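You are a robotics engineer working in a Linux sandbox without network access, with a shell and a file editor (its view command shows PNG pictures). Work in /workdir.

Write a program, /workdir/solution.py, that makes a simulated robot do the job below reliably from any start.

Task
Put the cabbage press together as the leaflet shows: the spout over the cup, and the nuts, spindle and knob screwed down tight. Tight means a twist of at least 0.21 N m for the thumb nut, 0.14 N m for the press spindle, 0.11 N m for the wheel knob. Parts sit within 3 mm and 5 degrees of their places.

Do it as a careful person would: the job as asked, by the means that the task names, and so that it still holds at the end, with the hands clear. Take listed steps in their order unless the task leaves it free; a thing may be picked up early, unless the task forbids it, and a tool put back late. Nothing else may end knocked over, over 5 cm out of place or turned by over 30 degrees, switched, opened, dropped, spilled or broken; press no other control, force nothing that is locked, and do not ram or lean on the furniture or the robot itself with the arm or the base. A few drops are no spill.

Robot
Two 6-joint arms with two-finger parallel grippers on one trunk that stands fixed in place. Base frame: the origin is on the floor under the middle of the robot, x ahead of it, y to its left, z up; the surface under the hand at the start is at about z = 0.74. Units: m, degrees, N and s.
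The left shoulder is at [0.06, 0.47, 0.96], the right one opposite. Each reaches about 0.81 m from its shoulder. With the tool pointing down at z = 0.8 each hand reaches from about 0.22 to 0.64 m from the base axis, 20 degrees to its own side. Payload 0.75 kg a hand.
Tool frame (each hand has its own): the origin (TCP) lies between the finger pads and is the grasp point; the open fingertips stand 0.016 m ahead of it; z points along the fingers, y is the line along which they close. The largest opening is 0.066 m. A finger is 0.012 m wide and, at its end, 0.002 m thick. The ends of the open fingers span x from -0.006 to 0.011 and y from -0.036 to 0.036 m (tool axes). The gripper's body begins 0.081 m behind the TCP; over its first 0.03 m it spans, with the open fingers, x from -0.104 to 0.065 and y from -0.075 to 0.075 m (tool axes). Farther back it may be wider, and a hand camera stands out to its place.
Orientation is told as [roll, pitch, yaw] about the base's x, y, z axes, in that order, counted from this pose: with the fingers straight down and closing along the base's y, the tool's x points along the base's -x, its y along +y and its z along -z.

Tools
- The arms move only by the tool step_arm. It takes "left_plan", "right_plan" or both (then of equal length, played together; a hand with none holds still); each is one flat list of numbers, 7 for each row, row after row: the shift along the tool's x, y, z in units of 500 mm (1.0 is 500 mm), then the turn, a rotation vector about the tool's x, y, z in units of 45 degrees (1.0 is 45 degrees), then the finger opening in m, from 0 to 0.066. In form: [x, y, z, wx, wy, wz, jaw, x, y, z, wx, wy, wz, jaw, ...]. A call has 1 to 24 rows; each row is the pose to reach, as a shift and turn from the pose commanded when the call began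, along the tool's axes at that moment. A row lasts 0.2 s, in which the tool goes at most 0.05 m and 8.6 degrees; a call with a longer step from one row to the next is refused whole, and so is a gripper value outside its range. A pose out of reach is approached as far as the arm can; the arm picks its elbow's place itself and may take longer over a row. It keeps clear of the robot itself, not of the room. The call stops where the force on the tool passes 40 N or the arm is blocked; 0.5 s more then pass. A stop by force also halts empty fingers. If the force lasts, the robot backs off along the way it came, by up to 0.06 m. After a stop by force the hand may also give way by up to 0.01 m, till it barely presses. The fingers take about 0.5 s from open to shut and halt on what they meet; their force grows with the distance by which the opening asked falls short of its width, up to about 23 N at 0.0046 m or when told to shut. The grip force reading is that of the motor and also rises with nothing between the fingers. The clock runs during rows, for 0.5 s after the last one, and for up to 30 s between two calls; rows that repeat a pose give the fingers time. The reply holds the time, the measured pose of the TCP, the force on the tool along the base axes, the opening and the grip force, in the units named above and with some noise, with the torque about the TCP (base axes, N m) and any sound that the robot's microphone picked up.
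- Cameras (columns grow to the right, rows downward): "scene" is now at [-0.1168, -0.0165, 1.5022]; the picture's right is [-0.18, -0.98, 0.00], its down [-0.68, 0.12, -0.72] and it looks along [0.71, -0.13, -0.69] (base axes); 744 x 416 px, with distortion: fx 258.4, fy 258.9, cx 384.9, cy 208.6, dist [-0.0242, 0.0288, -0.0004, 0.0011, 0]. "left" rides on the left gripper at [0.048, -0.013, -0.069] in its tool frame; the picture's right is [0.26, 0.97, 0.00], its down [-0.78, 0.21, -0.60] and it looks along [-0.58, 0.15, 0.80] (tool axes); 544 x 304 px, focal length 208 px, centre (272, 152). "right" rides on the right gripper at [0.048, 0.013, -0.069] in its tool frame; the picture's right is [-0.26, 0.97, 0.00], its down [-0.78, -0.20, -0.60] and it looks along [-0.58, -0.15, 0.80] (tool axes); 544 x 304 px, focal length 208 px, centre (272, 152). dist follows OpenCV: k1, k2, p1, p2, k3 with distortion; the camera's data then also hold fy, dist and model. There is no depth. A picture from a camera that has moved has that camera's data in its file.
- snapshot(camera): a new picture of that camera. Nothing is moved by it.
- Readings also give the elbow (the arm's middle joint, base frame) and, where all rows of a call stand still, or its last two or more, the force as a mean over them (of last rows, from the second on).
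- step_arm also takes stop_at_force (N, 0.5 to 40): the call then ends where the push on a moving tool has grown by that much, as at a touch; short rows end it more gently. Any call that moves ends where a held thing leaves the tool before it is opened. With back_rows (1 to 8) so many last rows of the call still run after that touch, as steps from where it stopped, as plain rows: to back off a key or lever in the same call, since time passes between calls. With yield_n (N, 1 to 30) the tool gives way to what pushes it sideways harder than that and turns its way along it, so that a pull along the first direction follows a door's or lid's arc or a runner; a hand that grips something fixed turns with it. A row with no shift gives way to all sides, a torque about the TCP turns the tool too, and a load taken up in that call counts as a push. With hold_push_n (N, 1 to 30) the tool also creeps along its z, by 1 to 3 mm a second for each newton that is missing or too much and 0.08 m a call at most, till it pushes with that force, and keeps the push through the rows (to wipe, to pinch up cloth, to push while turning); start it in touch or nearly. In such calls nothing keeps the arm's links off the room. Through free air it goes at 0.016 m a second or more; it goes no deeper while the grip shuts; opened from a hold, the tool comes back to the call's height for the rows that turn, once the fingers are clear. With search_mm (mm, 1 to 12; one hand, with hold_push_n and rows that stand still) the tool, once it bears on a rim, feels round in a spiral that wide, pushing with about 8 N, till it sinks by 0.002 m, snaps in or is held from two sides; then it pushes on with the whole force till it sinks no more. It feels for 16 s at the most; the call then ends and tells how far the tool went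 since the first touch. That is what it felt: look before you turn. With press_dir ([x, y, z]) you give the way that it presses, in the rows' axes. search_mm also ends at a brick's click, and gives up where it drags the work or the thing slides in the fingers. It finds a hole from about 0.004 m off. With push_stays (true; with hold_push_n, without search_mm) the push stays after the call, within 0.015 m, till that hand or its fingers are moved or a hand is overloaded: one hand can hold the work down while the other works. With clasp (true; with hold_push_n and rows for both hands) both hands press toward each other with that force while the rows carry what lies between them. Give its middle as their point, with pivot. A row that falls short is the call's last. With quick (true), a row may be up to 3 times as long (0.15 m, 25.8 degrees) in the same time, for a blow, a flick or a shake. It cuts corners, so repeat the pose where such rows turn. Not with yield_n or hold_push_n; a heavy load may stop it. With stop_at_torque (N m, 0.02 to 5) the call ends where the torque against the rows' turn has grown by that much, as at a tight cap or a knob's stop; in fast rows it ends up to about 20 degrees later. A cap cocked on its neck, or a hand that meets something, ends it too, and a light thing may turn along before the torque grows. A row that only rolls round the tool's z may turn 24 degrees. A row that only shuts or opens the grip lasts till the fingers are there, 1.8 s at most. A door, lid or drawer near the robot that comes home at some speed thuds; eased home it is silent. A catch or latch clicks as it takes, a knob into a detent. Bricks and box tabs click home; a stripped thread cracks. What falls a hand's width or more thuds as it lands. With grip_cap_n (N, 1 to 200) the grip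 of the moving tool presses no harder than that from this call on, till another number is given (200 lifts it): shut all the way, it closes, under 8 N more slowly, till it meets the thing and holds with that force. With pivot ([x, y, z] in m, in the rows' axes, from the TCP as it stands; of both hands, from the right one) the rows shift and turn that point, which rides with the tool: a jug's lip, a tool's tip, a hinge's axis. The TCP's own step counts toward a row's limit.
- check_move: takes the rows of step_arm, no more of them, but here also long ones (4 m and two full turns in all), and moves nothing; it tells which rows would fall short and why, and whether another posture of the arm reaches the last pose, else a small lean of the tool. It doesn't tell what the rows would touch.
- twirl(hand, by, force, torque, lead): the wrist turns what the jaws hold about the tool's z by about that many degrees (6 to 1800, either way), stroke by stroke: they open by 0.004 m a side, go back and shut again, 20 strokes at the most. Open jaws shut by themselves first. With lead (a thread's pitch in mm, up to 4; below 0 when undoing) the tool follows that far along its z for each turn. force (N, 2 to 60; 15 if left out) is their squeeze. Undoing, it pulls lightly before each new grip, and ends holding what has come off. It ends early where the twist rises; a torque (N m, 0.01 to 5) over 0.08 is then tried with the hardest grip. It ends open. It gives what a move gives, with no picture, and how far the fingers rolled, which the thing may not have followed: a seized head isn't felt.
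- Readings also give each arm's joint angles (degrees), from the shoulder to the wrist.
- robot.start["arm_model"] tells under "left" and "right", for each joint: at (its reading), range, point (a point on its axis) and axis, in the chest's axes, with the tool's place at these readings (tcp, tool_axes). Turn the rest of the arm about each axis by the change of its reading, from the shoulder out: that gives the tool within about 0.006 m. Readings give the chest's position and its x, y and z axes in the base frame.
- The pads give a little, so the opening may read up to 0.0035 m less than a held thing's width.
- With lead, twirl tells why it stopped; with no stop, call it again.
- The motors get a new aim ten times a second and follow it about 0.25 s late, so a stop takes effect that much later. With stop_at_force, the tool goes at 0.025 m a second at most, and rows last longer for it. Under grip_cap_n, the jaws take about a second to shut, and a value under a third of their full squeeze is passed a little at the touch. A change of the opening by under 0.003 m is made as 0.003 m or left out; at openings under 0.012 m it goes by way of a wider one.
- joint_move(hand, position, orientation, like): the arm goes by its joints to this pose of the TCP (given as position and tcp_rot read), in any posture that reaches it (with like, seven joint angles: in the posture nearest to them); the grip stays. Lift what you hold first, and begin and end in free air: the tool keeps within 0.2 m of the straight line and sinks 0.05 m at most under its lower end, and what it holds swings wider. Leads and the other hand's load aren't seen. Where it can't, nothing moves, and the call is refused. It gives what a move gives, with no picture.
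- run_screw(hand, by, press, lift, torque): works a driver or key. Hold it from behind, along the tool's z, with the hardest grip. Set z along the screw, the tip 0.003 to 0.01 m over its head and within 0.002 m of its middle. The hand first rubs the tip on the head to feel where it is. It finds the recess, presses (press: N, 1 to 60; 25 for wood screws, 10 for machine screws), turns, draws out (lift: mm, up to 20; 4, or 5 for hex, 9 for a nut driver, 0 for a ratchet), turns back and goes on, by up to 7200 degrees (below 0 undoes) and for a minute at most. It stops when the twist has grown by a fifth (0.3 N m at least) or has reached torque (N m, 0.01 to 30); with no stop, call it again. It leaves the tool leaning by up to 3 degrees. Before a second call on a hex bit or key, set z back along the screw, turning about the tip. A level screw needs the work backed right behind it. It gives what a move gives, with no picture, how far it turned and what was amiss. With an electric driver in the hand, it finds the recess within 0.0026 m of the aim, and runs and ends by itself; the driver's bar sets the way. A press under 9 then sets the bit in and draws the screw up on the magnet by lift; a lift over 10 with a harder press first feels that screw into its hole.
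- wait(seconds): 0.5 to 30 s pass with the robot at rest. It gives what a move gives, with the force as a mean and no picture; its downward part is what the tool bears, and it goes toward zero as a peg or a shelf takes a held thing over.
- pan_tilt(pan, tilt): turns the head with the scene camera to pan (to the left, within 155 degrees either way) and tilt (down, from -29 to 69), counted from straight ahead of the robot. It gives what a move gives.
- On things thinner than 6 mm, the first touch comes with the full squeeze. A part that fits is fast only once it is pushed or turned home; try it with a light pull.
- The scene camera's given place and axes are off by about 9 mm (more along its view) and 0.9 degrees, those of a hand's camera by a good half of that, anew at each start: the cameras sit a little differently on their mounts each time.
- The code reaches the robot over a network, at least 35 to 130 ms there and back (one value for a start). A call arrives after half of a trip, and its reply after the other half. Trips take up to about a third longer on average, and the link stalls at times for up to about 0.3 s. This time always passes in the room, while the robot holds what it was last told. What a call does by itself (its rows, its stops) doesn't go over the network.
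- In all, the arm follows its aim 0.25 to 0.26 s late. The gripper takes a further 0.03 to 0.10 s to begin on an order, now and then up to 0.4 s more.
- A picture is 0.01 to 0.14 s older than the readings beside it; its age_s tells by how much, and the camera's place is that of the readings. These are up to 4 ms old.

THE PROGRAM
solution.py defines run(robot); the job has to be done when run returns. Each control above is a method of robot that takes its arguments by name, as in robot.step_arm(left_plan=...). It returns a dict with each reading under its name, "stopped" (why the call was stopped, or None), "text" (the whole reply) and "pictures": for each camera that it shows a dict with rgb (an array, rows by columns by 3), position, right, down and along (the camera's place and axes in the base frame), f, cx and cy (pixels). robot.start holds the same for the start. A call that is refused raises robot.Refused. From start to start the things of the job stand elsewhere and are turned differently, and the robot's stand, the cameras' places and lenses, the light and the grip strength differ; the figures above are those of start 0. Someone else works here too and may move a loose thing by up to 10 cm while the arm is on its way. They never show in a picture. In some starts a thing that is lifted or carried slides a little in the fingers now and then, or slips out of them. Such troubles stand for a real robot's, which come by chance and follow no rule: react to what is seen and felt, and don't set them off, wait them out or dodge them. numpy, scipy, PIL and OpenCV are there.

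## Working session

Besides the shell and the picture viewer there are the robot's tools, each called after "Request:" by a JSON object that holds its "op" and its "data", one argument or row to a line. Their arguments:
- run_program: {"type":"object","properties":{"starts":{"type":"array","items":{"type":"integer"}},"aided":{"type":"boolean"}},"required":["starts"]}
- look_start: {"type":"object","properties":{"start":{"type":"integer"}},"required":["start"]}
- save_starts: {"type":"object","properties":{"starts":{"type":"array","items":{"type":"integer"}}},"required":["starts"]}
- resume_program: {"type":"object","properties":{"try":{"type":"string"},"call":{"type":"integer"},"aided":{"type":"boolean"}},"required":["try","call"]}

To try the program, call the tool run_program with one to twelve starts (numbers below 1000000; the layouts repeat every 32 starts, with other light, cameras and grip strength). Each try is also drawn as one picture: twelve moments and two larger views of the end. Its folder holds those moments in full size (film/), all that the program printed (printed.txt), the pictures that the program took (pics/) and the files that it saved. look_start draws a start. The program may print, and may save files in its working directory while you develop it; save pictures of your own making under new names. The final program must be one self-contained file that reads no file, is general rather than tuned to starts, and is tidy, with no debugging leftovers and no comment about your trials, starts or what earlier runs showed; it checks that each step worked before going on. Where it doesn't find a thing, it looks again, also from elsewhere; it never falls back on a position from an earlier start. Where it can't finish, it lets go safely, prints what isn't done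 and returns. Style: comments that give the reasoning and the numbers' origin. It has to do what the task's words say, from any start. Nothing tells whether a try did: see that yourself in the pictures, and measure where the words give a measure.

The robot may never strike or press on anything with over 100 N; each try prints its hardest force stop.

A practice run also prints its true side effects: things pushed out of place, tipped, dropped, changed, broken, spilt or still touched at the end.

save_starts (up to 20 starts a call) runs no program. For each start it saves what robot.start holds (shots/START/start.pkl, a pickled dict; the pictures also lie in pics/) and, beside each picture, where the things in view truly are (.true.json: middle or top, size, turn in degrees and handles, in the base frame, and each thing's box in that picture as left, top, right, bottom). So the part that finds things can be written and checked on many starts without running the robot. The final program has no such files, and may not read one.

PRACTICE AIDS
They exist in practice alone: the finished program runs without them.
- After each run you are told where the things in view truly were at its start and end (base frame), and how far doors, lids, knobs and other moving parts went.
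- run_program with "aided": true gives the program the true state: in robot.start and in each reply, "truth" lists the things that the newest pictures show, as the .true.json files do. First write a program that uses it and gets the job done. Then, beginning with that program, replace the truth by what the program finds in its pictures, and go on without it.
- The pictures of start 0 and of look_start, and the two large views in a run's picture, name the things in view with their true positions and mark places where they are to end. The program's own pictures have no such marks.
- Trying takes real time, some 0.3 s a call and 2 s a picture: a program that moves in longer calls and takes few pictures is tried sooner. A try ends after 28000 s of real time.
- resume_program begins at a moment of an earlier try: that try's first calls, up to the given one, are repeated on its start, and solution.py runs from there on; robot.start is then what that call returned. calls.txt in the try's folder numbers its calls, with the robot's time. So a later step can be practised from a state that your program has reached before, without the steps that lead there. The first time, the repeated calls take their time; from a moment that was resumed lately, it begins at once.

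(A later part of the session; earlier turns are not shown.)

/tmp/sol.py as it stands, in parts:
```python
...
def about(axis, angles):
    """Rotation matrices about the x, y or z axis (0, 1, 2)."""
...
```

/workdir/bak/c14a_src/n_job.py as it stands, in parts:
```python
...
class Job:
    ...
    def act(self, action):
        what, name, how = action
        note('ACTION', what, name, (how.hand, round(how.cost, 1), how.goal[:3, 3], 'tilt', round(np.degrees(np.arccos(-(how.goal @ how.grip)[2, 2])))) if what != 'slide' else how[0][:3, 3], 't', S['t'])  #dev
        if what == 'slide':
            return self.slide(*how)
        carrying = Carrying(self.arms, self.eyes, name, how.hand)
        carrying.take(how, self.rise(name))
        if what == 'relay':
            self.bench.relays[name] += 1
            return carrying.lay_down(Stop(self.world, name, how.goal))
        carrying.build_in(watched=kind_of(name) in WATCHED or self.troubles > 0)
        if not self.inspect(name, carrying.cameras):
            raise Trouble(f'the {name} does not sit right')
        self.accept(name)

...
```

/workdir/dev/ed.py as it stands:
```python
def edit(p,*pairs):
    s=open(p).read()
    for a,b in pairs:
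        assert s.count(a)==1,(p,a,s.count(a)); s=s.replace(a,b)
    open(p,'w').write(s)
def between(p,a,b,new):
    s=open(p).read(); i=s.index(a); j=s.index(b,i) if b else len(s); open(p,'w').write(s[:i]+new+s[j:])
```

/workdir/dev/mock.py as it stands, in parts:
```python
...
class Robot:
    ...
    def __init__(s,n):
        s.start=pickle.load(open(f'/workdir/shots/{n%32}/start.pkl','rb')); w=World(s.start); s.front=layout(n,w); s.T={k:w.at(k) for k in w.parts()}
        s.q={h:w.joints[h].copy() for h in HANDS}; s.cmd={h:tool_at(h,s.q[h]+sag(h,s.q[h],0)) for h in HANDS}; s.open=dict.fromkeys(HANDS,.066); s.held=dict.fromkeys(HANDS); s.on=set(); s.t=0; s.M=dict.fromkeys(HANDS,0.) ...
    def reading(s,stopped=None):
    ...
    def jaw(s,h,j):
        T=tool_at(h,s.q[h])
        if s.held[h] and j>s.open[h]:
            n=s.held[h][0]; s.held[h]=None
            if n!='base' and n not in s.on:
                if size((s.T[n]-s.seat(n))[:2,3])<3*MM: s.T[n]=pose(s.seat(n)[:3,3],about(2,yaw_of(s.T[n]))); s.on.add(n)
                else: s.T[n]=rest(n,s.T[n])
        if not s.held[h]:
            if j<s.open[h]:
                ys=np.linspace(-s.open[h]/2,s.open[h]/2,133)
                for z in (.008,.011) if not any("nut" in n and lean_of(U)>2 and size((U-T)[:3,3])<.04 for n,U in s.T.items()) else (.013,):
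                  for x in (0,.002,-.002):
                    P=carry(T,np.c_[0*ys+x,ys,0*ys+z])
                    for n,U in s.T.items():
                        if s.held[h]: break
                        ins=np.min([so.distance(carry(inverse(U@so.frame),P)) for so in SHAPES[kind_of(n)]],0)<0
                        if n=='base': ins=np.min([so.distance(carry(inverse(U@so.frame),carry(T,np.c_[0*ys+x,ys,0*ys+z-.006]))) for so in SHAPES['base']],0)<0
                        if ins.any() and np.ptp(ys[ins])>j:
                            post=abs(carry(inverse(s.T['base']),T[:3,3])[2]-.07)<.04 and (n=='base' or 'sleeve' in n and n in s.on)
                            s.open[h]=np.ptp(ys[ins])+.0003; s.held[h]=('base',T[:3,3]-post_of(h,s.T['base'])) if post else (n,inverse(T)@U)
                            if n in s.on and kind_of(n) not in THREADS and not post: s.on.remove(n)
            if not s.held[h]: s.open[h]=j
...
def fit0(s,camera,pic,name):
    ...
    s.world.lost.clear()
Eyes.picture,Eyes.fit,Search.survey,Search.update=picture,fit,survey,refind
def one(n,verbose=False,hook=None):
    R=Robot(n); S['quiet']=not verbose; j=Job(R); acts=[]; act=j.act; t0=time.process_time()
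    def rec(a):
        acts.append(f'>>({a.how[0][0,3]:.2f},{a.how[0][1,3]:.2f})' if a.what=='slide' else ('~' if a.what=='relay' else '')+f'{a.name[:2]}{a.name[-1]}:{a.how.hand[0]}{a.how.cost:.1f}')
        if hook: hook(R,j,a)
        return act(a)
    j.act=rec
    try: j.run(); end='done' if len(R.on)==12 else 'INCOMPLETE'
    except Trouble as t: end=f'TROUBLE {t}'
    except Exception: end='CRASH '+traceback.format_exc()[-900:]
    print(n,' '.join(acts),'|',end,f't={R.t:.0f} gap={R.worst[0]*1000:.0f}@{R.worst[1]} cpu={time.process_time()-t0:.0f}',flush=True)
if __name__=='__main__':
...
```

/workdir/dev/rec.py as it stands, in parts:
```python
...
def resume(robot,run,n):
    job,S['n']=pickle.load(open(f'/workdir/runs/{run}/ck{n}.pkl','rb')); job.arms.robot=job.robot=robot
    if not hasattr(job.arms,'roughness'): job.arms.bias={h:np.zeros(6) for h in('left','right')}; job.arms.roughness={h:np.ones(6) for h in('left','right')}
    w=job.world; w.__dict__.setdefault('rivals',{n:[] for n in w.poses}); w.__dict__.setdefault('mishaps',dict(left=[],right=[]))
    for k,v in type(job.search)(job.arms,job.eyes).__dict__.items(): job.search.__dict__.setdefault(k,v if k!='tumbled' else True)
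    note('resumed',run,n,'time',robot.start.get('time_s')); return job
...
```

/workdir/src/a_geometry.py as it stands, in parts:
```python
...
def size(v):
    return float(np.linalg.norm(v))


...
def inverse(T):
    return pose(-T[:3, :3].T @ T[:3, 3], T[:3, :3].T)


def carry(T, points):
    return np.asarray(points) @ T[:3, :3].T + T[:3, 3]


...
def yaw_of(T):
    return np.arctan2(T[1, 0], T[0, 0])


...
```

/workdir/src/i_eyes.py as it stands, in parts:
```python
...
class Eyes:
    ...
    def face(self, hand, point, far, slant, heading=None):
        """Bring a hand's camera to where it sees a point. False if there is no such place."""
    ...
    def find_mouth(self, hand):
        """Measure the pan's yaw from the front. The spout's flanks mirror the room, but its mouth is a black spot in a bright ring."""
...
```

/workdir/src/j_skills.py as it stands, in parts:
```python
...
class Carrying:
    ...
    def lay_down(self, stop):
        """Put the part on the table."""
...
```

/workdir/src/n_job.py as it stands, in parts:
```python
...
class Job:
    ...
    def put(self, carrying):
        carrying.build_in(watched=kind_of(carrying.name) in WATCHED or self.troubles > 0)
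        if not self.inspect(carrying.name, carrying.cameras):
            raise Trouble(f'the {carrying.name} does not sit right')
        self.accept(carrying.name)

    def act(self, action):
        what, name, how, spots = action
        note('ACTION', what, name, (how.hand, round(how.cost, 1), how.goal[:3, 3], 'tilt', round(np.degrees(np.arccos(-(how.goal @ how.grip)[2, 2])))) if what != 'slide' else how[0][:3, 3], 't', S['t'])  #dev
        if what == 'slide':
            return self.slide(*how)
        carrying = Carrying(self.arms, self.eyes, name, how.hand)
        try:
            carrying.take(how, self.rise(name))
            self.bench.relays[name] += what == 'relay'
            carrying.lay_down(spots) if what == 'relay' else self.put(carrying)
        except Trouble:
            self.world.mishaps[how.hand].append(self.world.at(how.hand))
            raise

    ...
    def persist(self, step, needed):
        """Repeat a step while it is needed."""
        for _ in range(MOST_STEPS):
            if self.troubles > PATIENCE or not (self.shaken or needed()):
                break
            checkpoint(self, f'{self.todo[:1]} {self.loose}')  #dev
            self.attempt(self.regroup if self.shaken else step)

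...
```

```bash
cd /workdir/dev; export OMP_NUM_THREADS=1 OPENBLAS_NUM_THREADS=1; cat > /tmp/e3.py <<'EOF'
from ed import *
edit('../src/n_job.py',("""            self.bench.relays[name] += what == 'relay'
            carrying.lay_down(spots) if what == 'relay' else self.put(carrying)
""","""            if what == 'relay':
                self.bench.relays[name] += 1
                carrying.lay_down(spots)
            else:
                self.put(carrying)
"""))
edit('mock.py',("about(2,yaw_of(s.T[n]))); s.on.add(n)","about(2,yaw_of(s.T[n])+(n=='pan' and not s.events and not s.events.append(1))*.15)); s.on.add(n)"),
("Eyes.picture,Eyes.fit,","""def find_mouth(s,hand):
    w=s.world; T=w.at('pan')
    if not s.face(hand, carry(T, MOUTH), 0.15, 55 * DEG, yaw_of(T) + np.pi): print('no mouth view',hand); return False
    e=carry(inverse(T),w.at(hand+' camera')[:3,3])-MOUTH; s.arms.robot.views.append((round(size(e),2),round(np.degrees(np.arctan2(e[1],e[0]))),round(np.degrees(np.arcsin(e[2]/size(e))))))
    return fit0(s,hand,None,'pan')
Eyes.find_mouth=find_mouth
Eyes.picture,Eyes.fit,"""),("s.events=[]","s.events=[]; s.views=[]"),("cpu={time.process_time()-t0:.0f}'","cpu={time.process_time()-t0:.0f} {R.views}'"))
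EOF
python3 -c "import sys; sys.path.insert(0,'.'); exec(open('/tmp/e3.py').read())"
cat > ../solution.py <<'EOF'
import sys; sys.path[:0]=['/workdir/dev','/workdir/src']
from rec import *
from n_job import *
def run(robot):
    job=resume(robot,'059_start219',546)
    job.persist(job.build, lambda: 'spindle' in job.todo)
EOF
(nohup python3 mock.py 0 1 2 3 4 5 6 7 8 9 10 11 12 13 14 15 16 17 18 19 20 21 22 23 24 25 26 27 28 29 30 31 > /tmp/mock_a.txt 2>&1 &); sleep 1; grep -n "^ *546\|^546" ../runs/059_start219/calls.txt | cut -c1-200
```

```text
546:546 1043.5 s step_arm
```

Request:
{"op": "resume_program", "data": {
  "try": "059_start219",
  "call": 546,
  "aided": true
}}

```text
start 219: the program ran to its end; ended at 1173 s after 76 calls; force stops 0; side effects: cp base was pushed out of place; picture: runs/061_start219/film.png
truly, at the start (base frame, m): juice cup middle [0.368, 0.052, 0.753], turned -96.0 degrees; juice pan middle [0.401, 0.211, 0.755], turned -65.0 degrees; slatted press basket middle [0.469, 0.377, 0.771], turned -66.0 degrees; press plunger middle [0.374, -0.167, 0.772], turned -96.0 degrees; column sleeve middle [0.658, -0.181, 0.812], turned -100.0 degrees; column sleeve middle [0.648, -0.235, 0.812], turned -100.0 degrees; cross beam middle [0.533, -0.241, 0.748], turned 101.0 degrees; hand wheel middle [0.416, -0.293, 0.747], turned 99.0 degrees; thumb nut middle [0.382, -0.046, 0.747], turned -144.0 degrees; thumb nut middle [0.321, -0.064, 0.747], turned 143.0 degrees; press spindle middle [0.643, -0.041, 0.754], turned -86.0 degrees; wheel knob middle [0.635, 0.33, 0.751], turned -83.0 degrees; press base middle [0.519, 0.01, 0.823], turned -90.0 degrees; peg board middle [0.647, -0.24, 0.758], turned -100.0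 degrees
truly, at the end (base frame, m): juice cup middle [0.327, 0.05, 0.767], turned -95.0 degrees; juice pan middle [0.394, 0.052, 0.795], turned -92.0 degrees; slatted press basket middle [0.405, 0.051, 0.821], turned 162.0 degrees; press plunger middle [0.405, 0.051, 0.827], turned 160.0 degrees; column sleeve middle [0.403, 0.136, 0.814], turned -130.0 degrees; column sleeve middle [0.406, -0.033, 0.814], turned -66.0 degrees; cross beam middle [0.404, 0.051, 0.883], turned 91.0 degrees; hand wheel middle [0.416, -0.293, 0.747], turned 99.0 degrees; thumb nut middle [0.402, 0.137, 0.898], turned -178.0 degrees; thumb nut middle [0.406, -0.033, 0.898], turned -148.0 degrees; press spindle middle [0.404, 0.051, 0.932], turned -87.0 degrees; wheel knob middle [0.635, 0.33, 0.751], turned -83.0 degrees; press base middle [0.378, 0.051, 0.823], turned -89.0 degrees; peg board middle [0.647, -0.24, 0.758], turned -100.0 degrees
Trouble: the spindle lies badly in the hand.
```

```bash
cd /workdir/dev; grep -v "settle\|WAYS" ../runs/061_start219/log.txt | cut -c1-210 | head -90; cat /tmp/mock_a.txt
```

```text
resumed 059_start219 546 time 1043.5
==== ['spindle'] None after call 546 t=0.0 cpu=2
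ACTION relay spindle ('right', np.float64(14.6), array([ 0.57 , -0.237,  0.749]), 'tilt', 44) t 0.0
travel right [ 0.633 -0.089  0.797] spare 5.4 rows 17
      #547 t=1060.8  R n=22 p=[633.2 -92.1 791.6] F=[2.1, 1.1, 2.7] w=41.3/0.0   
      #548 picture right
        fit spindle: ok  q=0.90 n=140 sur=1 step=[-0.4  0.1  0.3 -0.2  0.3  0.4]
      #549 t=1062.1  R n=2 p=[639.2 -83.5 782. ] F=[-14.6, -7.4, 3.8] w=41.3/0.1   
      #550 t=1062.9  R n=1 p=[638.2 -84.5 776.6] F=[-6.8, -4.2, 2.7] w=41.3/0.1   
      #551 picture right
        fit spindle: ok  q=0.88 n=158 sur=1 step=[-0.2 -0.1  0.5 -0.2  0.3  0.2]
      #552 t=1064.2  R n=2 p=[643.  -77.3 760.8] F=[-15.2, -7.7, 6.0] w=41.3/0.1   
      #553 t=1065.0  R n=1 p=[643.  -78.2 759.5] F=[8.9, 6.0, -1.4] w=41.3/0.2   
      #554 picture right
        fit spindle: ok  q=0.88 n=176 sur=1 step=[-0.3 -0.1  0.2 -0.1  0.1 -0.1]
      #555 t=1066.3  R n=1 p=[643.7 -79.9 758.8] F=[-5.8, -2.7, -0.5] w=12.5/32.6   
      #556 t=1067.8  R n=4 p=[640.9 -81.7 794.2] F=[17.2, 8.6, -8.2] w=12.5/33.2   
      #557 picture right
        fit spindle: ok  q=0.92 n=159 sur=10 step=[ 2.8  4.3  3.6 -2.   5.  -0.6]
   in hand [  5.   -7.8  -2.6 -29.6  -8.7  33.8]
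TROUBLE the spindle lies badly in the hand
        TRUTH juice cup [0.39, 0.002, 0.767] yaw -96.0 tilt 0 [0.754, 0.78] 
        TRUTH juice pan [0.457, 0.003, 0.795] yaw -93.0 tilt 0 [0.78, 0.81] 
        TRUTH slatted press basket [0.467, 0.003, 0.821] yaw 161.0 tilt 0 [0.79, 0.852] 
        TRUTH press plunger [0.467, 0.003, 0.827] yaw 159.0 tilt 0 [0.795, 0.86] 
        TRUTH column sleeve [0.467, 0.087, 0.814] yaw -131.0 tilt 0 [0.754, 0.875] 
        TRUTH column sleeve [0.467, -0.082, 0.814] yaw -67.0 tilt 0 [0.754, 0.875] 
        TRUTH cross beam [0.467, 0.002, 0.883] yaw 90.0 tilt 0 [0.875, 0.891] 
        TRUTH hand wheel [0.416, -0.293, 0.747] yaw 99.0 tilt 0 [0.74, 0.754] 
        TRUTH thumb nut [0.467, 0.087, 0.898] yaw -179.0 tilt 0 [0.891, 0.906] 
        TRUTH thumb nut [0.467, -0.083, 0.898] yaw -149.0 tilt 0 [0.891, 0.906] 
        TRUTH press spindle [0.666, -0.046, 0.788] yaw -42.0 tilt 90 [0.771, 0.805] 
        TRUTH wheel knob [0.635, 0.33, 0.751] yaw -83.0 tilt 0 [0.74, 0.763] 
        TRUTH peg board [0.647, -0.24, 0.758] yaw -100.0 tilt 0 [0.74, 0.776] 
        TRUTH press leaflet [0.825, -0.022, 0.873] yaw -89.0 tilt 0 [0.74, 1.005] 
        TRUTH press base [0.441, 0.002, 0.823] yaw -90.0 tilt 0 [0.74, 0.907] 
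        TRUTH blue pot lid [0.36, 0.605, 0.755] yaw -90.0 tilt 0 [0.74, 0.77] 
==== ['spindle'] None after call 557 t=1067.8 cpu=16
      #558 t=1070.2  L n=1 p=[ 290.4  399.9 1060.5] F=[1.7, -1.3, 0.1] w=46.1/0.0   
      #559 t=1071.0  R n=1 p=[640.7 -81.4 795.4] F=[-12.3, -7.2, 0.3] w=12.5/32.8   
      #560 t=1072.5  R n=4 p=[641.3 -81.4 832.7] F=[1.3, 0.2, -7.0] w=12.5/33.0   
      #561 picture right
        fit spindle: ok  q=0.98 n=162 sur=1 step=[ 0.1 -0.1  0.2 -0.   0.2  0.3]
travel right [ 0.488 -0.204  0.807] spare 3.5 rows 21
      #562 t=1080.3  R n=24 p=[ 451.9 -224.5  870.9] F=[11.3, 4.9, -5.3] w=12.5/33.0   
      #563 t=1082.3  R n=7 p=[ 486.7 -204.6  807.5] F=[-13.1, -5.1, 1.5] w=12.5/32.8   
      #564 picture right
        fit spindle: ok  q=0.96 n=164 sur=0 step=[ 0.2 -0.1  0.2 -0.1 -0.1  0.1]
   AT spindle [-1.2 -1.  40.3] lean [-44.6  36. ]
        TRUTH press spindle [0.45, -0.174, 0.8] yaw 53.0 tilt 91 [0.783, 0.818] 
      #565 t=1084.7  R n=3 p=[ 489.3 -202.4  774.8] F=[-5.4, -1.9, 2.6] w=12.5/32.5   
      #566 t=1086.1  R n=4 p=[ 489.2 -204.2  762. ] F=[-13.4, -4.3, 2.5] w=12.5/32.6   
      #567 t=1087.0  R n=1 p=[ 489.1 -204.4  761.9] F=[8.4, 2.3, -3.2] w=12.5/32.7   
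      #568 t=1088.0  R n=1 p=[ 488.8 -204.7  761.6] F=[11.3, 3.4, -4.2] w=27.4/0.0   
      #569 t=1089.5  R n=4 p=[ 496.8 -217.4  798.2] F=[-0.4, 1.3, -5.4] w=27.4/0.0   
      #570 picture right
        fit spindle: ok  q=0.69 n=144 sur=15 step=[ 3.7 -1.5 -0.7 -0.1 -0.2  0.7]
   AT spindle [ 4.5 -2.2 -0.4] lean [-44.8  35.7]
        TRUTH press spindle [0.454, -0.175, 0.754] yaw 17.0 tilt 80 [0.729, 0.778] 
travel left [0.29 0.4  1.06] spare 20.0 rows 2
      #571 t=1091.3  L n=1 p=[ 290.   400.3 1060.5] F=[-1.6, 2.8, 0.2] w=46.1/0.1   
      #572 t=1092.4  L n=1 p=[ 289.8  400.6 1060.5] F=[-1.7, 1.7, -0.6] w=66.0/0.1   
travel right [ 0.29 -0.4   1.06] spare 2.0 rows 13
      #573 t=1095.4  R n=12 p=[ 289.5 -403.9 1058.4] F=[6.1, 0.5, 2.4] w=27.4/0.1   
      #574 t=1096.5  R n=1 p=[ 288.5 -403.9 1058.9] F=[6.5, 0.2, 2.6] w=66.0/0.1   
      #575 picture scene
        fit base: ok  q=0.88 n=93 sur=4 step=[ 0.8  0.2  0.  -0.2  0.3  0. ]
        fit board: ok  q=0.90 n=88 sur=3 step=[-0.5  0.2 -1.5  0.3  0.  -0.1]
        fit wheel: ok  q=0.86 n=126 sur=4 step=[ 1.8  0.2 -1.6  0.1 -0.1  0. ]
        fit knob: ok  q=0.59 n=18 sur=0 step=[ 0.4 -0.2 -0.5 -0.1 -0.  -0. ]
        fit spindle: ok  q=0.72 n=36 sur=0 step=[-0.2  0.1 -0.1 -0.  -0.   0. ]
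   SEATED? spindle [  19.3 -202.8 -130.6] 91.1 0.0
   SEATED? wheel [ -51.7 -295.2 -176.2] 0.1 0.0
==== ['spindle'] None after call 575 t=1096.5 cpu=21
ACTION slide base [0.409 0.05  0.74 ] t 1096.5
travel left [0.468 0.114 0.85 ] spare 5.2 rows 20
      #576 t=1103.3  L n=24 p=[371.8 187.7 927.9] F=[-7.9, 3.9, 0.0] w=36.0/0.1   
      #577 t=1105.4  L n=6 p=[462.4 114.2 846.9] F=[-8.1, 5.5, 2.2] w=36.0/0.1   
      #578 picture left
        fit base: ok  q=0.83 n=117 sur=2 step=[-0.5 -0.1 -0.8  0.1 -0.1 -0.1]
        fit sleeve right: out of sight
        fit sleeve left: ok  q=1.00 n=93 sur=2 step=[ 0.4  0.2 -0.  -0.1  0.1 -0.1]
        fit cup: ok  q=0.89 n=55 sur=0 step=[ 0.1 -0.1  0.  -0.   0.   0. ]
        fit nut right: out of sight
        fit nut left: ok  q=0.76 n=51 sur=0 step=[-0.2  0.  -0.1 -0.1  0.1 -0.1]
        fit plunger: ok  q=0.93 n=18 sur=0 step=[-0.  -0.  -0.1  0.  -0.  -0. ]
        fit beam: ok  q=0.62 n=68 sur=0 step=[ 0.   0.1  0.1 -0.1  0.1  0.1]
        fit pan: ok  q=1.16 n=86 sur=1 step=[ 0.1  0.1 -0.1 -0.1 -0.   0. ]
        fit basket: ok  q=0.87 n=40 sur=0 step=[-0.  -0.   0.1 -0.   0.  -0. ]
travel right [ 0.458 -0.112  0.85 ] spare 6.8 rows 19
All parts are in and screwed down.
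0 cup:l0.8 ~nut:r2.0 >>(0.41,-0.02) pan:l0.3 bat:l0.0 plr:r0.1 slt:r0.5 slt:r1.4 bem:r0.1 >>(0.41,-0.05) nut:l0.2 nut:r0.0 >>(0.41,-0.08) >>(0.41,-0.05) >>(0.41,0.05) ~spe:r11.5 spe:r3.2 whl:r1.0 knb:l0.3 >>(0.53,0.01) | done t=995 gap=-6@t=83 cpu=76 [(0.22, 1, 36), (0.22, 10, 37)]
All parts are in and screwed down.
1 cup:l0.4 pan:l0.5 bat:l0.4 plr:l1.0 >>(0.47,-0.03) slt:r0.3 slt:r1.7 bem:r0.7 nut:r0.3 >>(0.41,-0.05) nut:l0.2 spe:r3.7 whl:r0.0 knb:l0.8 >>(0.49,0.00) | done t=890 gap=-10@t=421 cpu=76 [(0.15, 3, 35), (0.15, -4, 36)]
All parts are in and screwed down.
2 cup:l0.2 pan:l0.3 bat:l0.0 plr:l0.4 ~nut:l1.1 >>(0.36,0.01) slt:r0.0 slt:r1.5 bem:r0.1 nut:l0.0 nut:r0.3 ~spe:r5.5 spe:r1.6 whl:r0.1 knb:l0.2 >>(0.49,0.06) | done t=840 gap=-3@t=167 cpu=61 [(0.15, 2, 37), (0.15, 0, 37)]
All parts are in and screwed down.
3 cup:l0.6 ~nut:r1.2 >>(0.42,0.00) pan:l0.1 bat:l-0.0 plr:r0.2 >>(0.41,-0.05) slt:r0.8 slt:r1.5 bem:r-0.0 nut:l0.1 nut:r0.0 spe:r2.1 whl:r-0.0 knb:l0.8 >>(0.54,0.00) | done t=892 gap=-6@t=74 cpu=80 [(0.15, 0, 37), (0.15, 10, 37)]
All parts are in and screwed down.
4 ~spe:r10.1 cup:l0.2 pan:l0.2 bat:l-0.0 plr:l1.0 ~nut:l1.1 >>(0.34,0.01) slt:r0.0 slt:r1.1 bem:r0.0 nut:l0.0 nut:r0.5 spe:r3.6 whl:r0.0 knb:l0.2 >>(0.48,0.06) | done t=828 gap=-3@t=22 cpu=97 [(0.15, 1, 37), (0.15, -1, 37)]
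All parts are in and screwed down.
5 cup:l0.4 pan:l0.7 bat:l0.8 plr:l0.9 ~bem:r1.5 ~nut:l1.6 >>(0.51,0.06) ~whl:r8.1 >>(0.46,-0.01) slt:r1.6 slt:r3.0 bem:r0.5 nut:l0.2 >>(0.46,0.16) nut:l0.1 ~spe:r2.7 spe:r2.0 ~whl:r1.3 whl:l0.2 knb:l0.4 >>(0.59,0.11) | done t=963 gap=-9@t=204 cpu=62 [(0.15, 1, 37), (0.15, 6, 35)]
All parts are in and screwed down.
6 >>(0.45,0.03) cup:l0.2 pan:l0.1 bat:l-0.0 plr:r0.7 >>(0.45,-0.02) slt:r1.3 slt:r1.9 bem:r0.4 nut:l1.8 nut:r0.1 >>(0.45,-0.09) spe:r2.6 whl:r-0.0 knb:l1.5 >>(0.58,0.05) | done t=894 gap=-7@t=33 cpu=84 [(0.15, 5, 37), (0.15, -6, 37)]
All parts are in and screwed down.
7 cup:l0.3 pan:l0.3 bat:l0.0 plr:l0.0 slt:r1.1 slt:l2.3 bem:l3.1 >>(0.39,0.06) nut:l0.1 nut:r0.7 spe:r3.6 whl:r0.9 knb:l0.1 >>(0.44,0.11) | done t=827 gap=-12@t=278 cpu=52 [(0.15, 9, 37), (0.15, -2, 37)]
All parts are in and screwed down.
8 cup:l0.2 pan:l0.4 bat:l-0.0 plr:l1.0 ~nut:l1.3 >>(0.40,0.06) slt:r0.8 slt:r3.0 bem:r1.1 nut:l1.0 nut:l0.5 ~spe:r7.3 spe:l3.2 whl:r1.0 knb:l0.1 >>(0.53,0.10) | done t=896 gap=-9@t=170 cpu=71 [(0.15, -7, 35), (0.15, 6, 36)]
All parts are in and screwed down.
9 ~nut:r1.8 ~nut:r2.1 >>(0.45,-0.04) cup:l0.4 pan:l1.0 bat:l1.1 plr:r0.1 >>(0.45,-0.16) slt:r0.4 slt:r0.8 bem:r-0.1 nut:r0.2 nut:r0.0 spe:r2.2 whl:r-0.0 ~knb:l1.7 knb:r0.5 >>(0.59,-0.05) | done t=903 gap=-7@t=70 cpu=92 [(0.18, 16, 36), (0.15, -11, 35)]
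All parts are in and screwed down.
10 ~spe:l4.7 ~nut:l1.6 >>(0.48,-0.02) cup:l0.5 pan:l1.2 bat:l0.8 plr:r0.4 slt:r0.3 slt:r2.1 bem:r1.0 nut:r0.2 >>(0.41,-0.05) nut:l0.2 spe:l1.7 whl:r0.0 knb:l0.8 >>(0.54,0.00) | done t=923 gap=-10@t=477 cpu=132 [(0.18, 10, 36), (0.15, 0, 36)]
All parts are in and screwed down.
11 cup:l0.2 pan:l0.2 bat:l0.1 plr:l0.6 ~nut:l1.1 ~nut:r1.8 ~bem:r0.6 >>(0.46,0.02) >>(0.40,-0.04) slt:r0.8 slt:r1.5 bem:r-0.0 nut:l0.1 nut:r0.3 spe:r2.8 whl:r-0.0 knb:l0.5 >>(0.54,0.11) | done t=903 gap=-9@t=198 cpu=64 [(0.15, -3, 37), (0.15, 6, 37)]
All parts are in and screwed down.
12 cup:l0.2 pan:l0.2 bat:l-0.1 plr:l0.5 ~nut:l1.0 >>(0.40,0.04) slt:r0.8 slt:r3.0 bem:r0.6 nut:l0.0 nut:r0.2 ~spe:r7.7 spe:r2.1 whl:r0.8 knb:l0.1 >>(0.53,0.11) | done t=905 gap=-8@t=162 cpu=65 [(0.15, -3, 37), (0.15, 6, 37)]
All parts are in and screwed down.
13 cup:l0.2 pan:l0.4 bat:l-0.1 plr:l0.0 >>(0.35,0.07) slt:r0.6 slt:r2.9 bem:r0.5 nut:l0.1 nut:r0.0 spe:r2.1 whl:r0.8 knb:l-0.1 >>(0.48,0.10) | done t=857 gap=-3@t=165 cpu=47 [(0.15, -7, 37), (0.15, 3, 37)]
All parts are in and screwed down.
14 ~spe:r3.9 cup:l0.2 pan:l0.2 bat:l-0.0 plr:l0.4 ~nut:l1.0 >>(0.36,0.02) slt:r0.2 slt:r1.6 bem:r0.6 nut:l0.1 nut:r0.1 spe:r1.7 whl:r0.1 knb:l0.1 >>(0.49,0.05) | done t=841 gap=-4@t=183 cpu=125 [(0.15, 2, 37), (0.15, 0, 36)]
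All parts are in and screwed down.
15 cup:l0.2 pan:l0.2 bat:l-0.0 plr:l0.8 >>(0.36,0.04) slt:r0.1 slt:r1.7 bem:r0.3 nut:l-0.0 nut:r0.0 ~spe:r2.9 spe:r1.7 whl:r0.3 knb:l0.0 >>(0.49,0.06) | done t=852 gap=-5@t=155 cpu=79 [(0.15, 2, 37), (0.15, 0, 37)]
All parts are in and screwed down.
16 cup:l0.4 ~spe:r3.0 >>(0.40,-0.02) pan:l0.2 bat:l-0.0 plr:r0.1 slt:r0.0 slt:r1.2 bem:r0.1 nut:l0.3 >>(0.38,-0.03) nut:r0.0 spe:r1.7 whl:r0.1 knb:l0.4 >>(0.48,0.00) | done t=889 gap=-7@t=438 cpu=142 [(0.22, 2, 36), (0.22, 11, 37)]
All parts are in and screwed down.
17 cup:l0.9 ~nut:l1.2 ~nut:r1.7 ~plr:r1.7 >>(0.46,-0.01) pan:l0.3 bat:l0.2 plr:r0.4 slt:r0.9 slt:r1.9 bem:r0.5 nut:l0.1 >>(0.46,-0.09) nut:r0.1 spe:r2.9 whl:r-0.0 knb:l1.8 >>(0.59,0.00) | done t=936 gap=-5@t=487 cpu=59 [(0.18, 17, 36), (0.15, 6, 37)]
All parts are in and screwed down.
18 ~spe:l9.9 cup:l0.3 pan:l0.3 bat:l-0.0 plr:l0.0 ~nut:l0.6 ~nut:r2.2 ~bem:r2.1 >>(0.46,0.07) >>(0.40,0.01) slt:r1.0 slt:r2.1 bem:r0.6 nut:l0.1 nut:r0.0 >>(0.47,0.11) spe:l1.4 whl:l2.0 knb:l0.0 >>(0.54,0.15) | done t=929 gap=-7@t=250 cpu=54 [(0.15, -2, 35), (0.15, -9, 37)]
All parts are in and screwed down.
19 cup:l0.2 pan:l0.2 bat:l0.1 plr:l0.6 ~bem:r0.9 >>(0.40,0.04) slt:r1.0 slt:r2.8 bem:r0.5 nut:l0.1 nut:l1.1 spe:r3.6 whl:r0.8 knb:l0.3 >>(0.54,0.10) | done t=847 gap=-4@t=167 cpu=41 [(0.15, -3, 37), (0.15, 6, 37)]
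All parts are in and screwed down.
20 cup:l0.2 pan:l0.2 bat:l0.9 plr:l0.4 ~spe:r2.1 ~nut:r1.2 >>(0.36,0.05) slt:r0.5 slt:r2.0 bem:r0.3 nut:l0.1 nut:r0.1 spe:r1.6 whl:r0.5 knb:l-0.1 >>(0.49,0.11) | done t=853 gap=-3@t=201 cpu=49 [(0.15, -6, 36), (0.15, 4, 36)]
All parts are in and screwed down.
21 cup:l0.2 pan:l0.2 bat:l-0.0 plr:l0.4 ~nut:l1.0 >>(0.36,0.03) slt:r0.0 slt:r1.6 bem:r0.1 nut:l0.2 nut:r0.7 spe:r3.3 whl:r0.2 knb:l0.1 >>(0.49,0.06) | done t=826 gap=-7@t=163 cpu=77 [(0.15, 2, 37), (0.15, 0, 37)]
All parts are in and screwed down.
22 cup:l0.2 pan:l0.3 bat:l-0.1 plr:l0.5 ~nut:l0.9 ~nut:r0.7 >>(0.36,0.04) slt:r0.6 slt:r1.7 bem:r0.3 nut:l0.1 nut:r0.1 ~spe:l8.1 spe:l1.6 whl:r0.3 knb:l-0.0 >>(0.49,0.10) | done t=890 gap=-8@t=180 cpu=109 [(0.15, -6, 37), (0.15, 4, 37)]
All parts are in and screwed down.
23 cup:l0.2 pan:l0.3 bat:l-0.1 plr:l0.4 ~nut:l1.0 ~bem:r1.0 >>(0.40,0.04) slt:r0.9 slt:r3.0 bem:r0.5 nut:l0.1 nut:r0.2 ~spe:r3.8 spe:r2.5 whl:r0.8 knb:l0.1 >>(0.53,0.11) | done t=887 gap=-3@t=192 cpu=64 [(0.15, -3, 37), (0.15, 6, 37)]
All parts are in and screwed down.
24 cup:r0.8 pan:l0.2 bat:l0.0 plr:l0.4 ~nut:l0.6 ~nut:r1.1 >>(0.36,-0.01) slt:r0.2 slt:r0.8 bem:r-0.0 nut:l0.1 nut:r0.7 spe:r0.0 whl:r0.0 knb:l0.2 >>(0.49,0.05) | done t=878 gap=-7@t=209 cpu=105 [(0.15, 2, 37), (0.15, 0, 37)]
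All parts are in and screwed down.
25 cup:l0.7 pan:l2.0 ~nut:l0.7 >>(0.37,0.02) bat:l-0.1 plr:r0.2 slt:r0.0 slt:r1.6 bem:r0.2 nut:l0.2 nut:r0.1 spe:r2.0 whl:r0.3 knb:l0.0 >>(0.49,-0.04) | done t=881 gap=-7@t=147 cpu=40 [(0.18, -5, 44), (0.15, 2, 37)]
All parts are in and screwed down.
26 cup:l0.2 pan:l0.2 bat:l0.0 plr:l0.4 ~nut:l1.0 >>(0.35,0.04) slt:r0.3 slt:r1.5 ~spe:r2.5 bem:r0.3 nut:l0.0 nut:r0.1 spe:r2.7 whl:r0.3 knb:l-0.0 >>(0.49,0.06) | done t=842 gap=-4@t=163 cpu=54 [(0.15, 2, 37), (0.15, 0, 37)]
Trouble: the spindle is not where it was.
All parts are in and screwed down.
27 cup:l0.5 ~nut:l1.4 ~nut:r1.1 >>(0.41,0.01) pan:l0.2 bat:l-0.1 plr:r0.3 >>(0.41,-0.05) slt:r0.5 slt:r0.9 bem:r0.0 nut:l0.1 nut:r0.2 ~spe:r14.4 spe:l2.7 spe:l3.4 whl:r-0.0 knb:l0.9 >>(0.54,0.01) | done t=955 gap=-6@t=88 cpu=141 [(0.15, 0, 37), (0.15, 9, 37)]
```

```bash
tail -8 /tmp/mock_a.txt | cut -c1-300; cd /workdir; grep -n "SLID\|TROUBLE\|ACTION slide\|STOP" runs/059_start220/log.txt | tail -24 | cut -c1-330; echo; grep -n "SLID\|TROUBLE\|ACTION slide\|STOP" runs/059_start221/log.txt | tail -18 | cut -c1-330
```

```text
24 cup:r0.8 pan:l0.2 bat:l0.0 plr:l0.4 ~nut:l0.6 ~nut:r1.1 >>(0.36,-0.01) slt:r0.2 slt:r0.8 bem:r-0.0 nut:l0.1 nut:r0.7 spe:r0.0 whl:r0.0 knb:l0.2 >>(0.49,0.05) | done t=878 gap=-7@t=209 cpu=105 [(0.15, 2, 37), (0.15, 0, 37)]
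All parts are in and screwed down.
25 cup:l0.7 pan:l2.0 ~nut:l0.7 >>(0.37,0.02) bat:l-0.1 plr:r0.2 slt:r0.0 slt:r1.6 bem:r0.2 nut:l0.2 nut:r0.1 spe:r2.0 whl:r0.3 knb:l0.0 >>(0.49,-0.04) | done t=881 gap=-7@t=147 cpu=40 [(0.18, -5, 44), (0.15, 2, 37)]
All parts are in and screwed down.
26 cup:l0.2 pan:l0.2 bat:l0.0 plr:l0.4 ~nut:l1.0 >>(0.35,0.04) slt:r0.3 slt:r1.5 ~spe:r2.5 bem:r0.3 nut:l0.0 nut:r0.1 spe:r2.7 whl:r0.3 knb:l-0.0 >>(0.49,0.06) | done t=842 gap=-4@t=163 cpu=54 [(0.15, 2, 37), (0.15, 0, 37)]
Trouble: the spindle is not where it was.
All parts are in and screwed down.
27 cup:l0.5 ~nut:l1.4 ~nut:r1.1 >>(0.41,0.01) pan:l0.2 bat:l-0.1 plr:r0.3 >>(0.41,-0.05) slt:r0.5 slt:r0.9 bem:r0.0 nut:l0.1 nut:r0.2 ~spe:r14.4 spe:l2.7 spe:l3.4 whl:r-0.0 knb:l0.9 >>(0.54,0.01) | done t=955 gap=-6@t=88 cpu=141 [(0.15, 0, 37), (0.15, 9, 37)]
708:   SLID 5 7 [[-0.0, 2.1], [2.3, -4.2]]
710:   SLID 6 7 [[2.0, 4.3], [0.5, -3.9]]
712:   SLID 7 7 [[3.6, 7.5], [-0.7, -2.9]]
1161:ACTION slide base [0.413 0.05  0.74 ] t 578.8
1193:   SLID 1 2 [[4.0, 3.0], [-5.0, 2.8]]
1195:   SLID 2 2 [[5.7, 3.9], [-5.3, 3.8]]
2500:ACTION slide base [0.539 0.103 0.74 ] t 1255.6
2543:   SLID 1 6 [[6.1, 4.6], [1.1, -0.9]]
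2545:   SLID 2 6 [[4.2, 7.7], [-5.9, 1.1]]
2547:   SLID 3 6 [[7.4, 10.4], [-6.8, 3.6]]
2549:   SLID 4 6 [[8.8, 12.3], [-9.3, 4.6]]
2550:      #783 t=1283.3  L n=5 p=[509.7 162.4 822. ] F=[0.3, 0.8, -0.5] w=18.4/33.1 R n=5 p=[529.    2.8 810.7] F=[2.5, 2.2, -3.1] w=15.5/33.1  STOP stopped in row 5 (left hand): the arm was blocked (hand on something outside); the commanded pose is now the measured one stopped in row 5 (left hand): the arm was blocked (hand on
2551:   SLID 5 6 [[8.4, 14.3], [-11.1, 6.4]]
2556:TROUBLE sliding the press: stopped in row 5 (left hand): the arm was blocked (hand on something outside); the commanded pose is now the measured one
2590:ACTION slide base [0.541 0.101 0.74 ] t 1307.6
2632:      #809 t=1328.5  L n=10 p=[509.5 164.8 810.9] F=[-1.1, 0.8, 0.5] w=17.6/33.3 R n=10 p=[529.4  -5.7 798.9] F=[9.0, 6.8, -1.9] w=18.7/32.6  STOP stopped in row 7 (right hand): the force on the tool passed its limit at 40 N (the readings are from after the stop); the commanded pose is now the measured one stopped in row 7 
2633:   SLID 1 2 [[15.4, 10.4], [4.6, 9.0]]
2638:TROUBLE sliding the press: stopped in row 7 (right hand): the force on the tool passed its limit at 40 N (the readings are from after the stop); the commanded pose is now the measured one
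2674:ACTION slide base [0.541 0.1   0.74 ] t 1354.0
2717:   SLID 1 2 [[8.4, 7.7], [-2.3, 1.7]]
2719:   SLID 2 2 [[7.3, 11.4], [-7.8, 5.6]]
2721:   SLID 3 2 [[2.7, 5.7], [-13.1, -0.5]]
2723:   SLID 4 2 [[3.0, 4.4], [-13.9, -2.1]]
2725:   SLID 5 2 [[5.9, 1.5], [-12.3, -4.5]]

1044:   SLID 8 5 [[7.5, 5.7], [-1.4, -1.2]]
1863:TROUBLE the nut right is not where it was
1948:TROUBLE the nut right is not where it was
2032:TROUBLE the nut right is not where it was
2118:TROUBLE the nut right is not where it was
2203:TROUBLE the nut right is not where it was
2282:ACTION slide base [0.578 0.106 0.74 ] t 1073.8
2316:   SLID 1 7 [[8.2, 8.1], [-0.9, 0.8]]
2318:   SLID 2 7 [[2.2, 7.0], [-4.2, 0.7]]
2320:   SLID 3 7 [[2.3, 7.0], [-4.9, 1.2]]
2322:   SLID 4 7 [[1.4, 6.4], [-4.3, 1.0]]
2323:      #638 t=1097.7  L n=4 p=[532.6 156.7 810.9] F=[12.8, -3.3, -2.4] w=18.5/30.0 R n=4 p=[542.4  -8.1 819.7] F=[21.8, 20.1, -7.9] w=15.3/30.0  STOP stopped in row 4 (left hand): the arm was blocked; the commanded pose is now the measured one stopped in row 4 (left hand): the arm was blocked; the commanded pose is now the m
2324:   SLID 5 7 [[4.2, 8.5], [-1.4, 2.7]]
2329:TROUBLE sliding the press: stopped in row 4 (left hand): the arm was blocked; the commanded pose is now the measured one
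2369:ACTION slide base [0.578 0.105 0.74 ] t 1121.4
2404:   SLID 1 3 [[6.2, 7.3], [2.3, -3.2]]
2406:   SLID 2 3 [[1.7, 7.4], [0.2, -2.9]]
2408:   SLID 3 3 [[-0.1, 7.3], [-1.6, -3.2]]
```

```bash
cd /workdir; cp dev/stub.py solution.py; cat solution.py; cp -r src bak/c14b_src; df -h /workdir | tail -1
```

```text
import sys; sys.path[:0]=['/workdir/dev','/workdir/src']
from rec import *
from n_job import *
/dev/vda        252G  7.2G   75G   9% /
```

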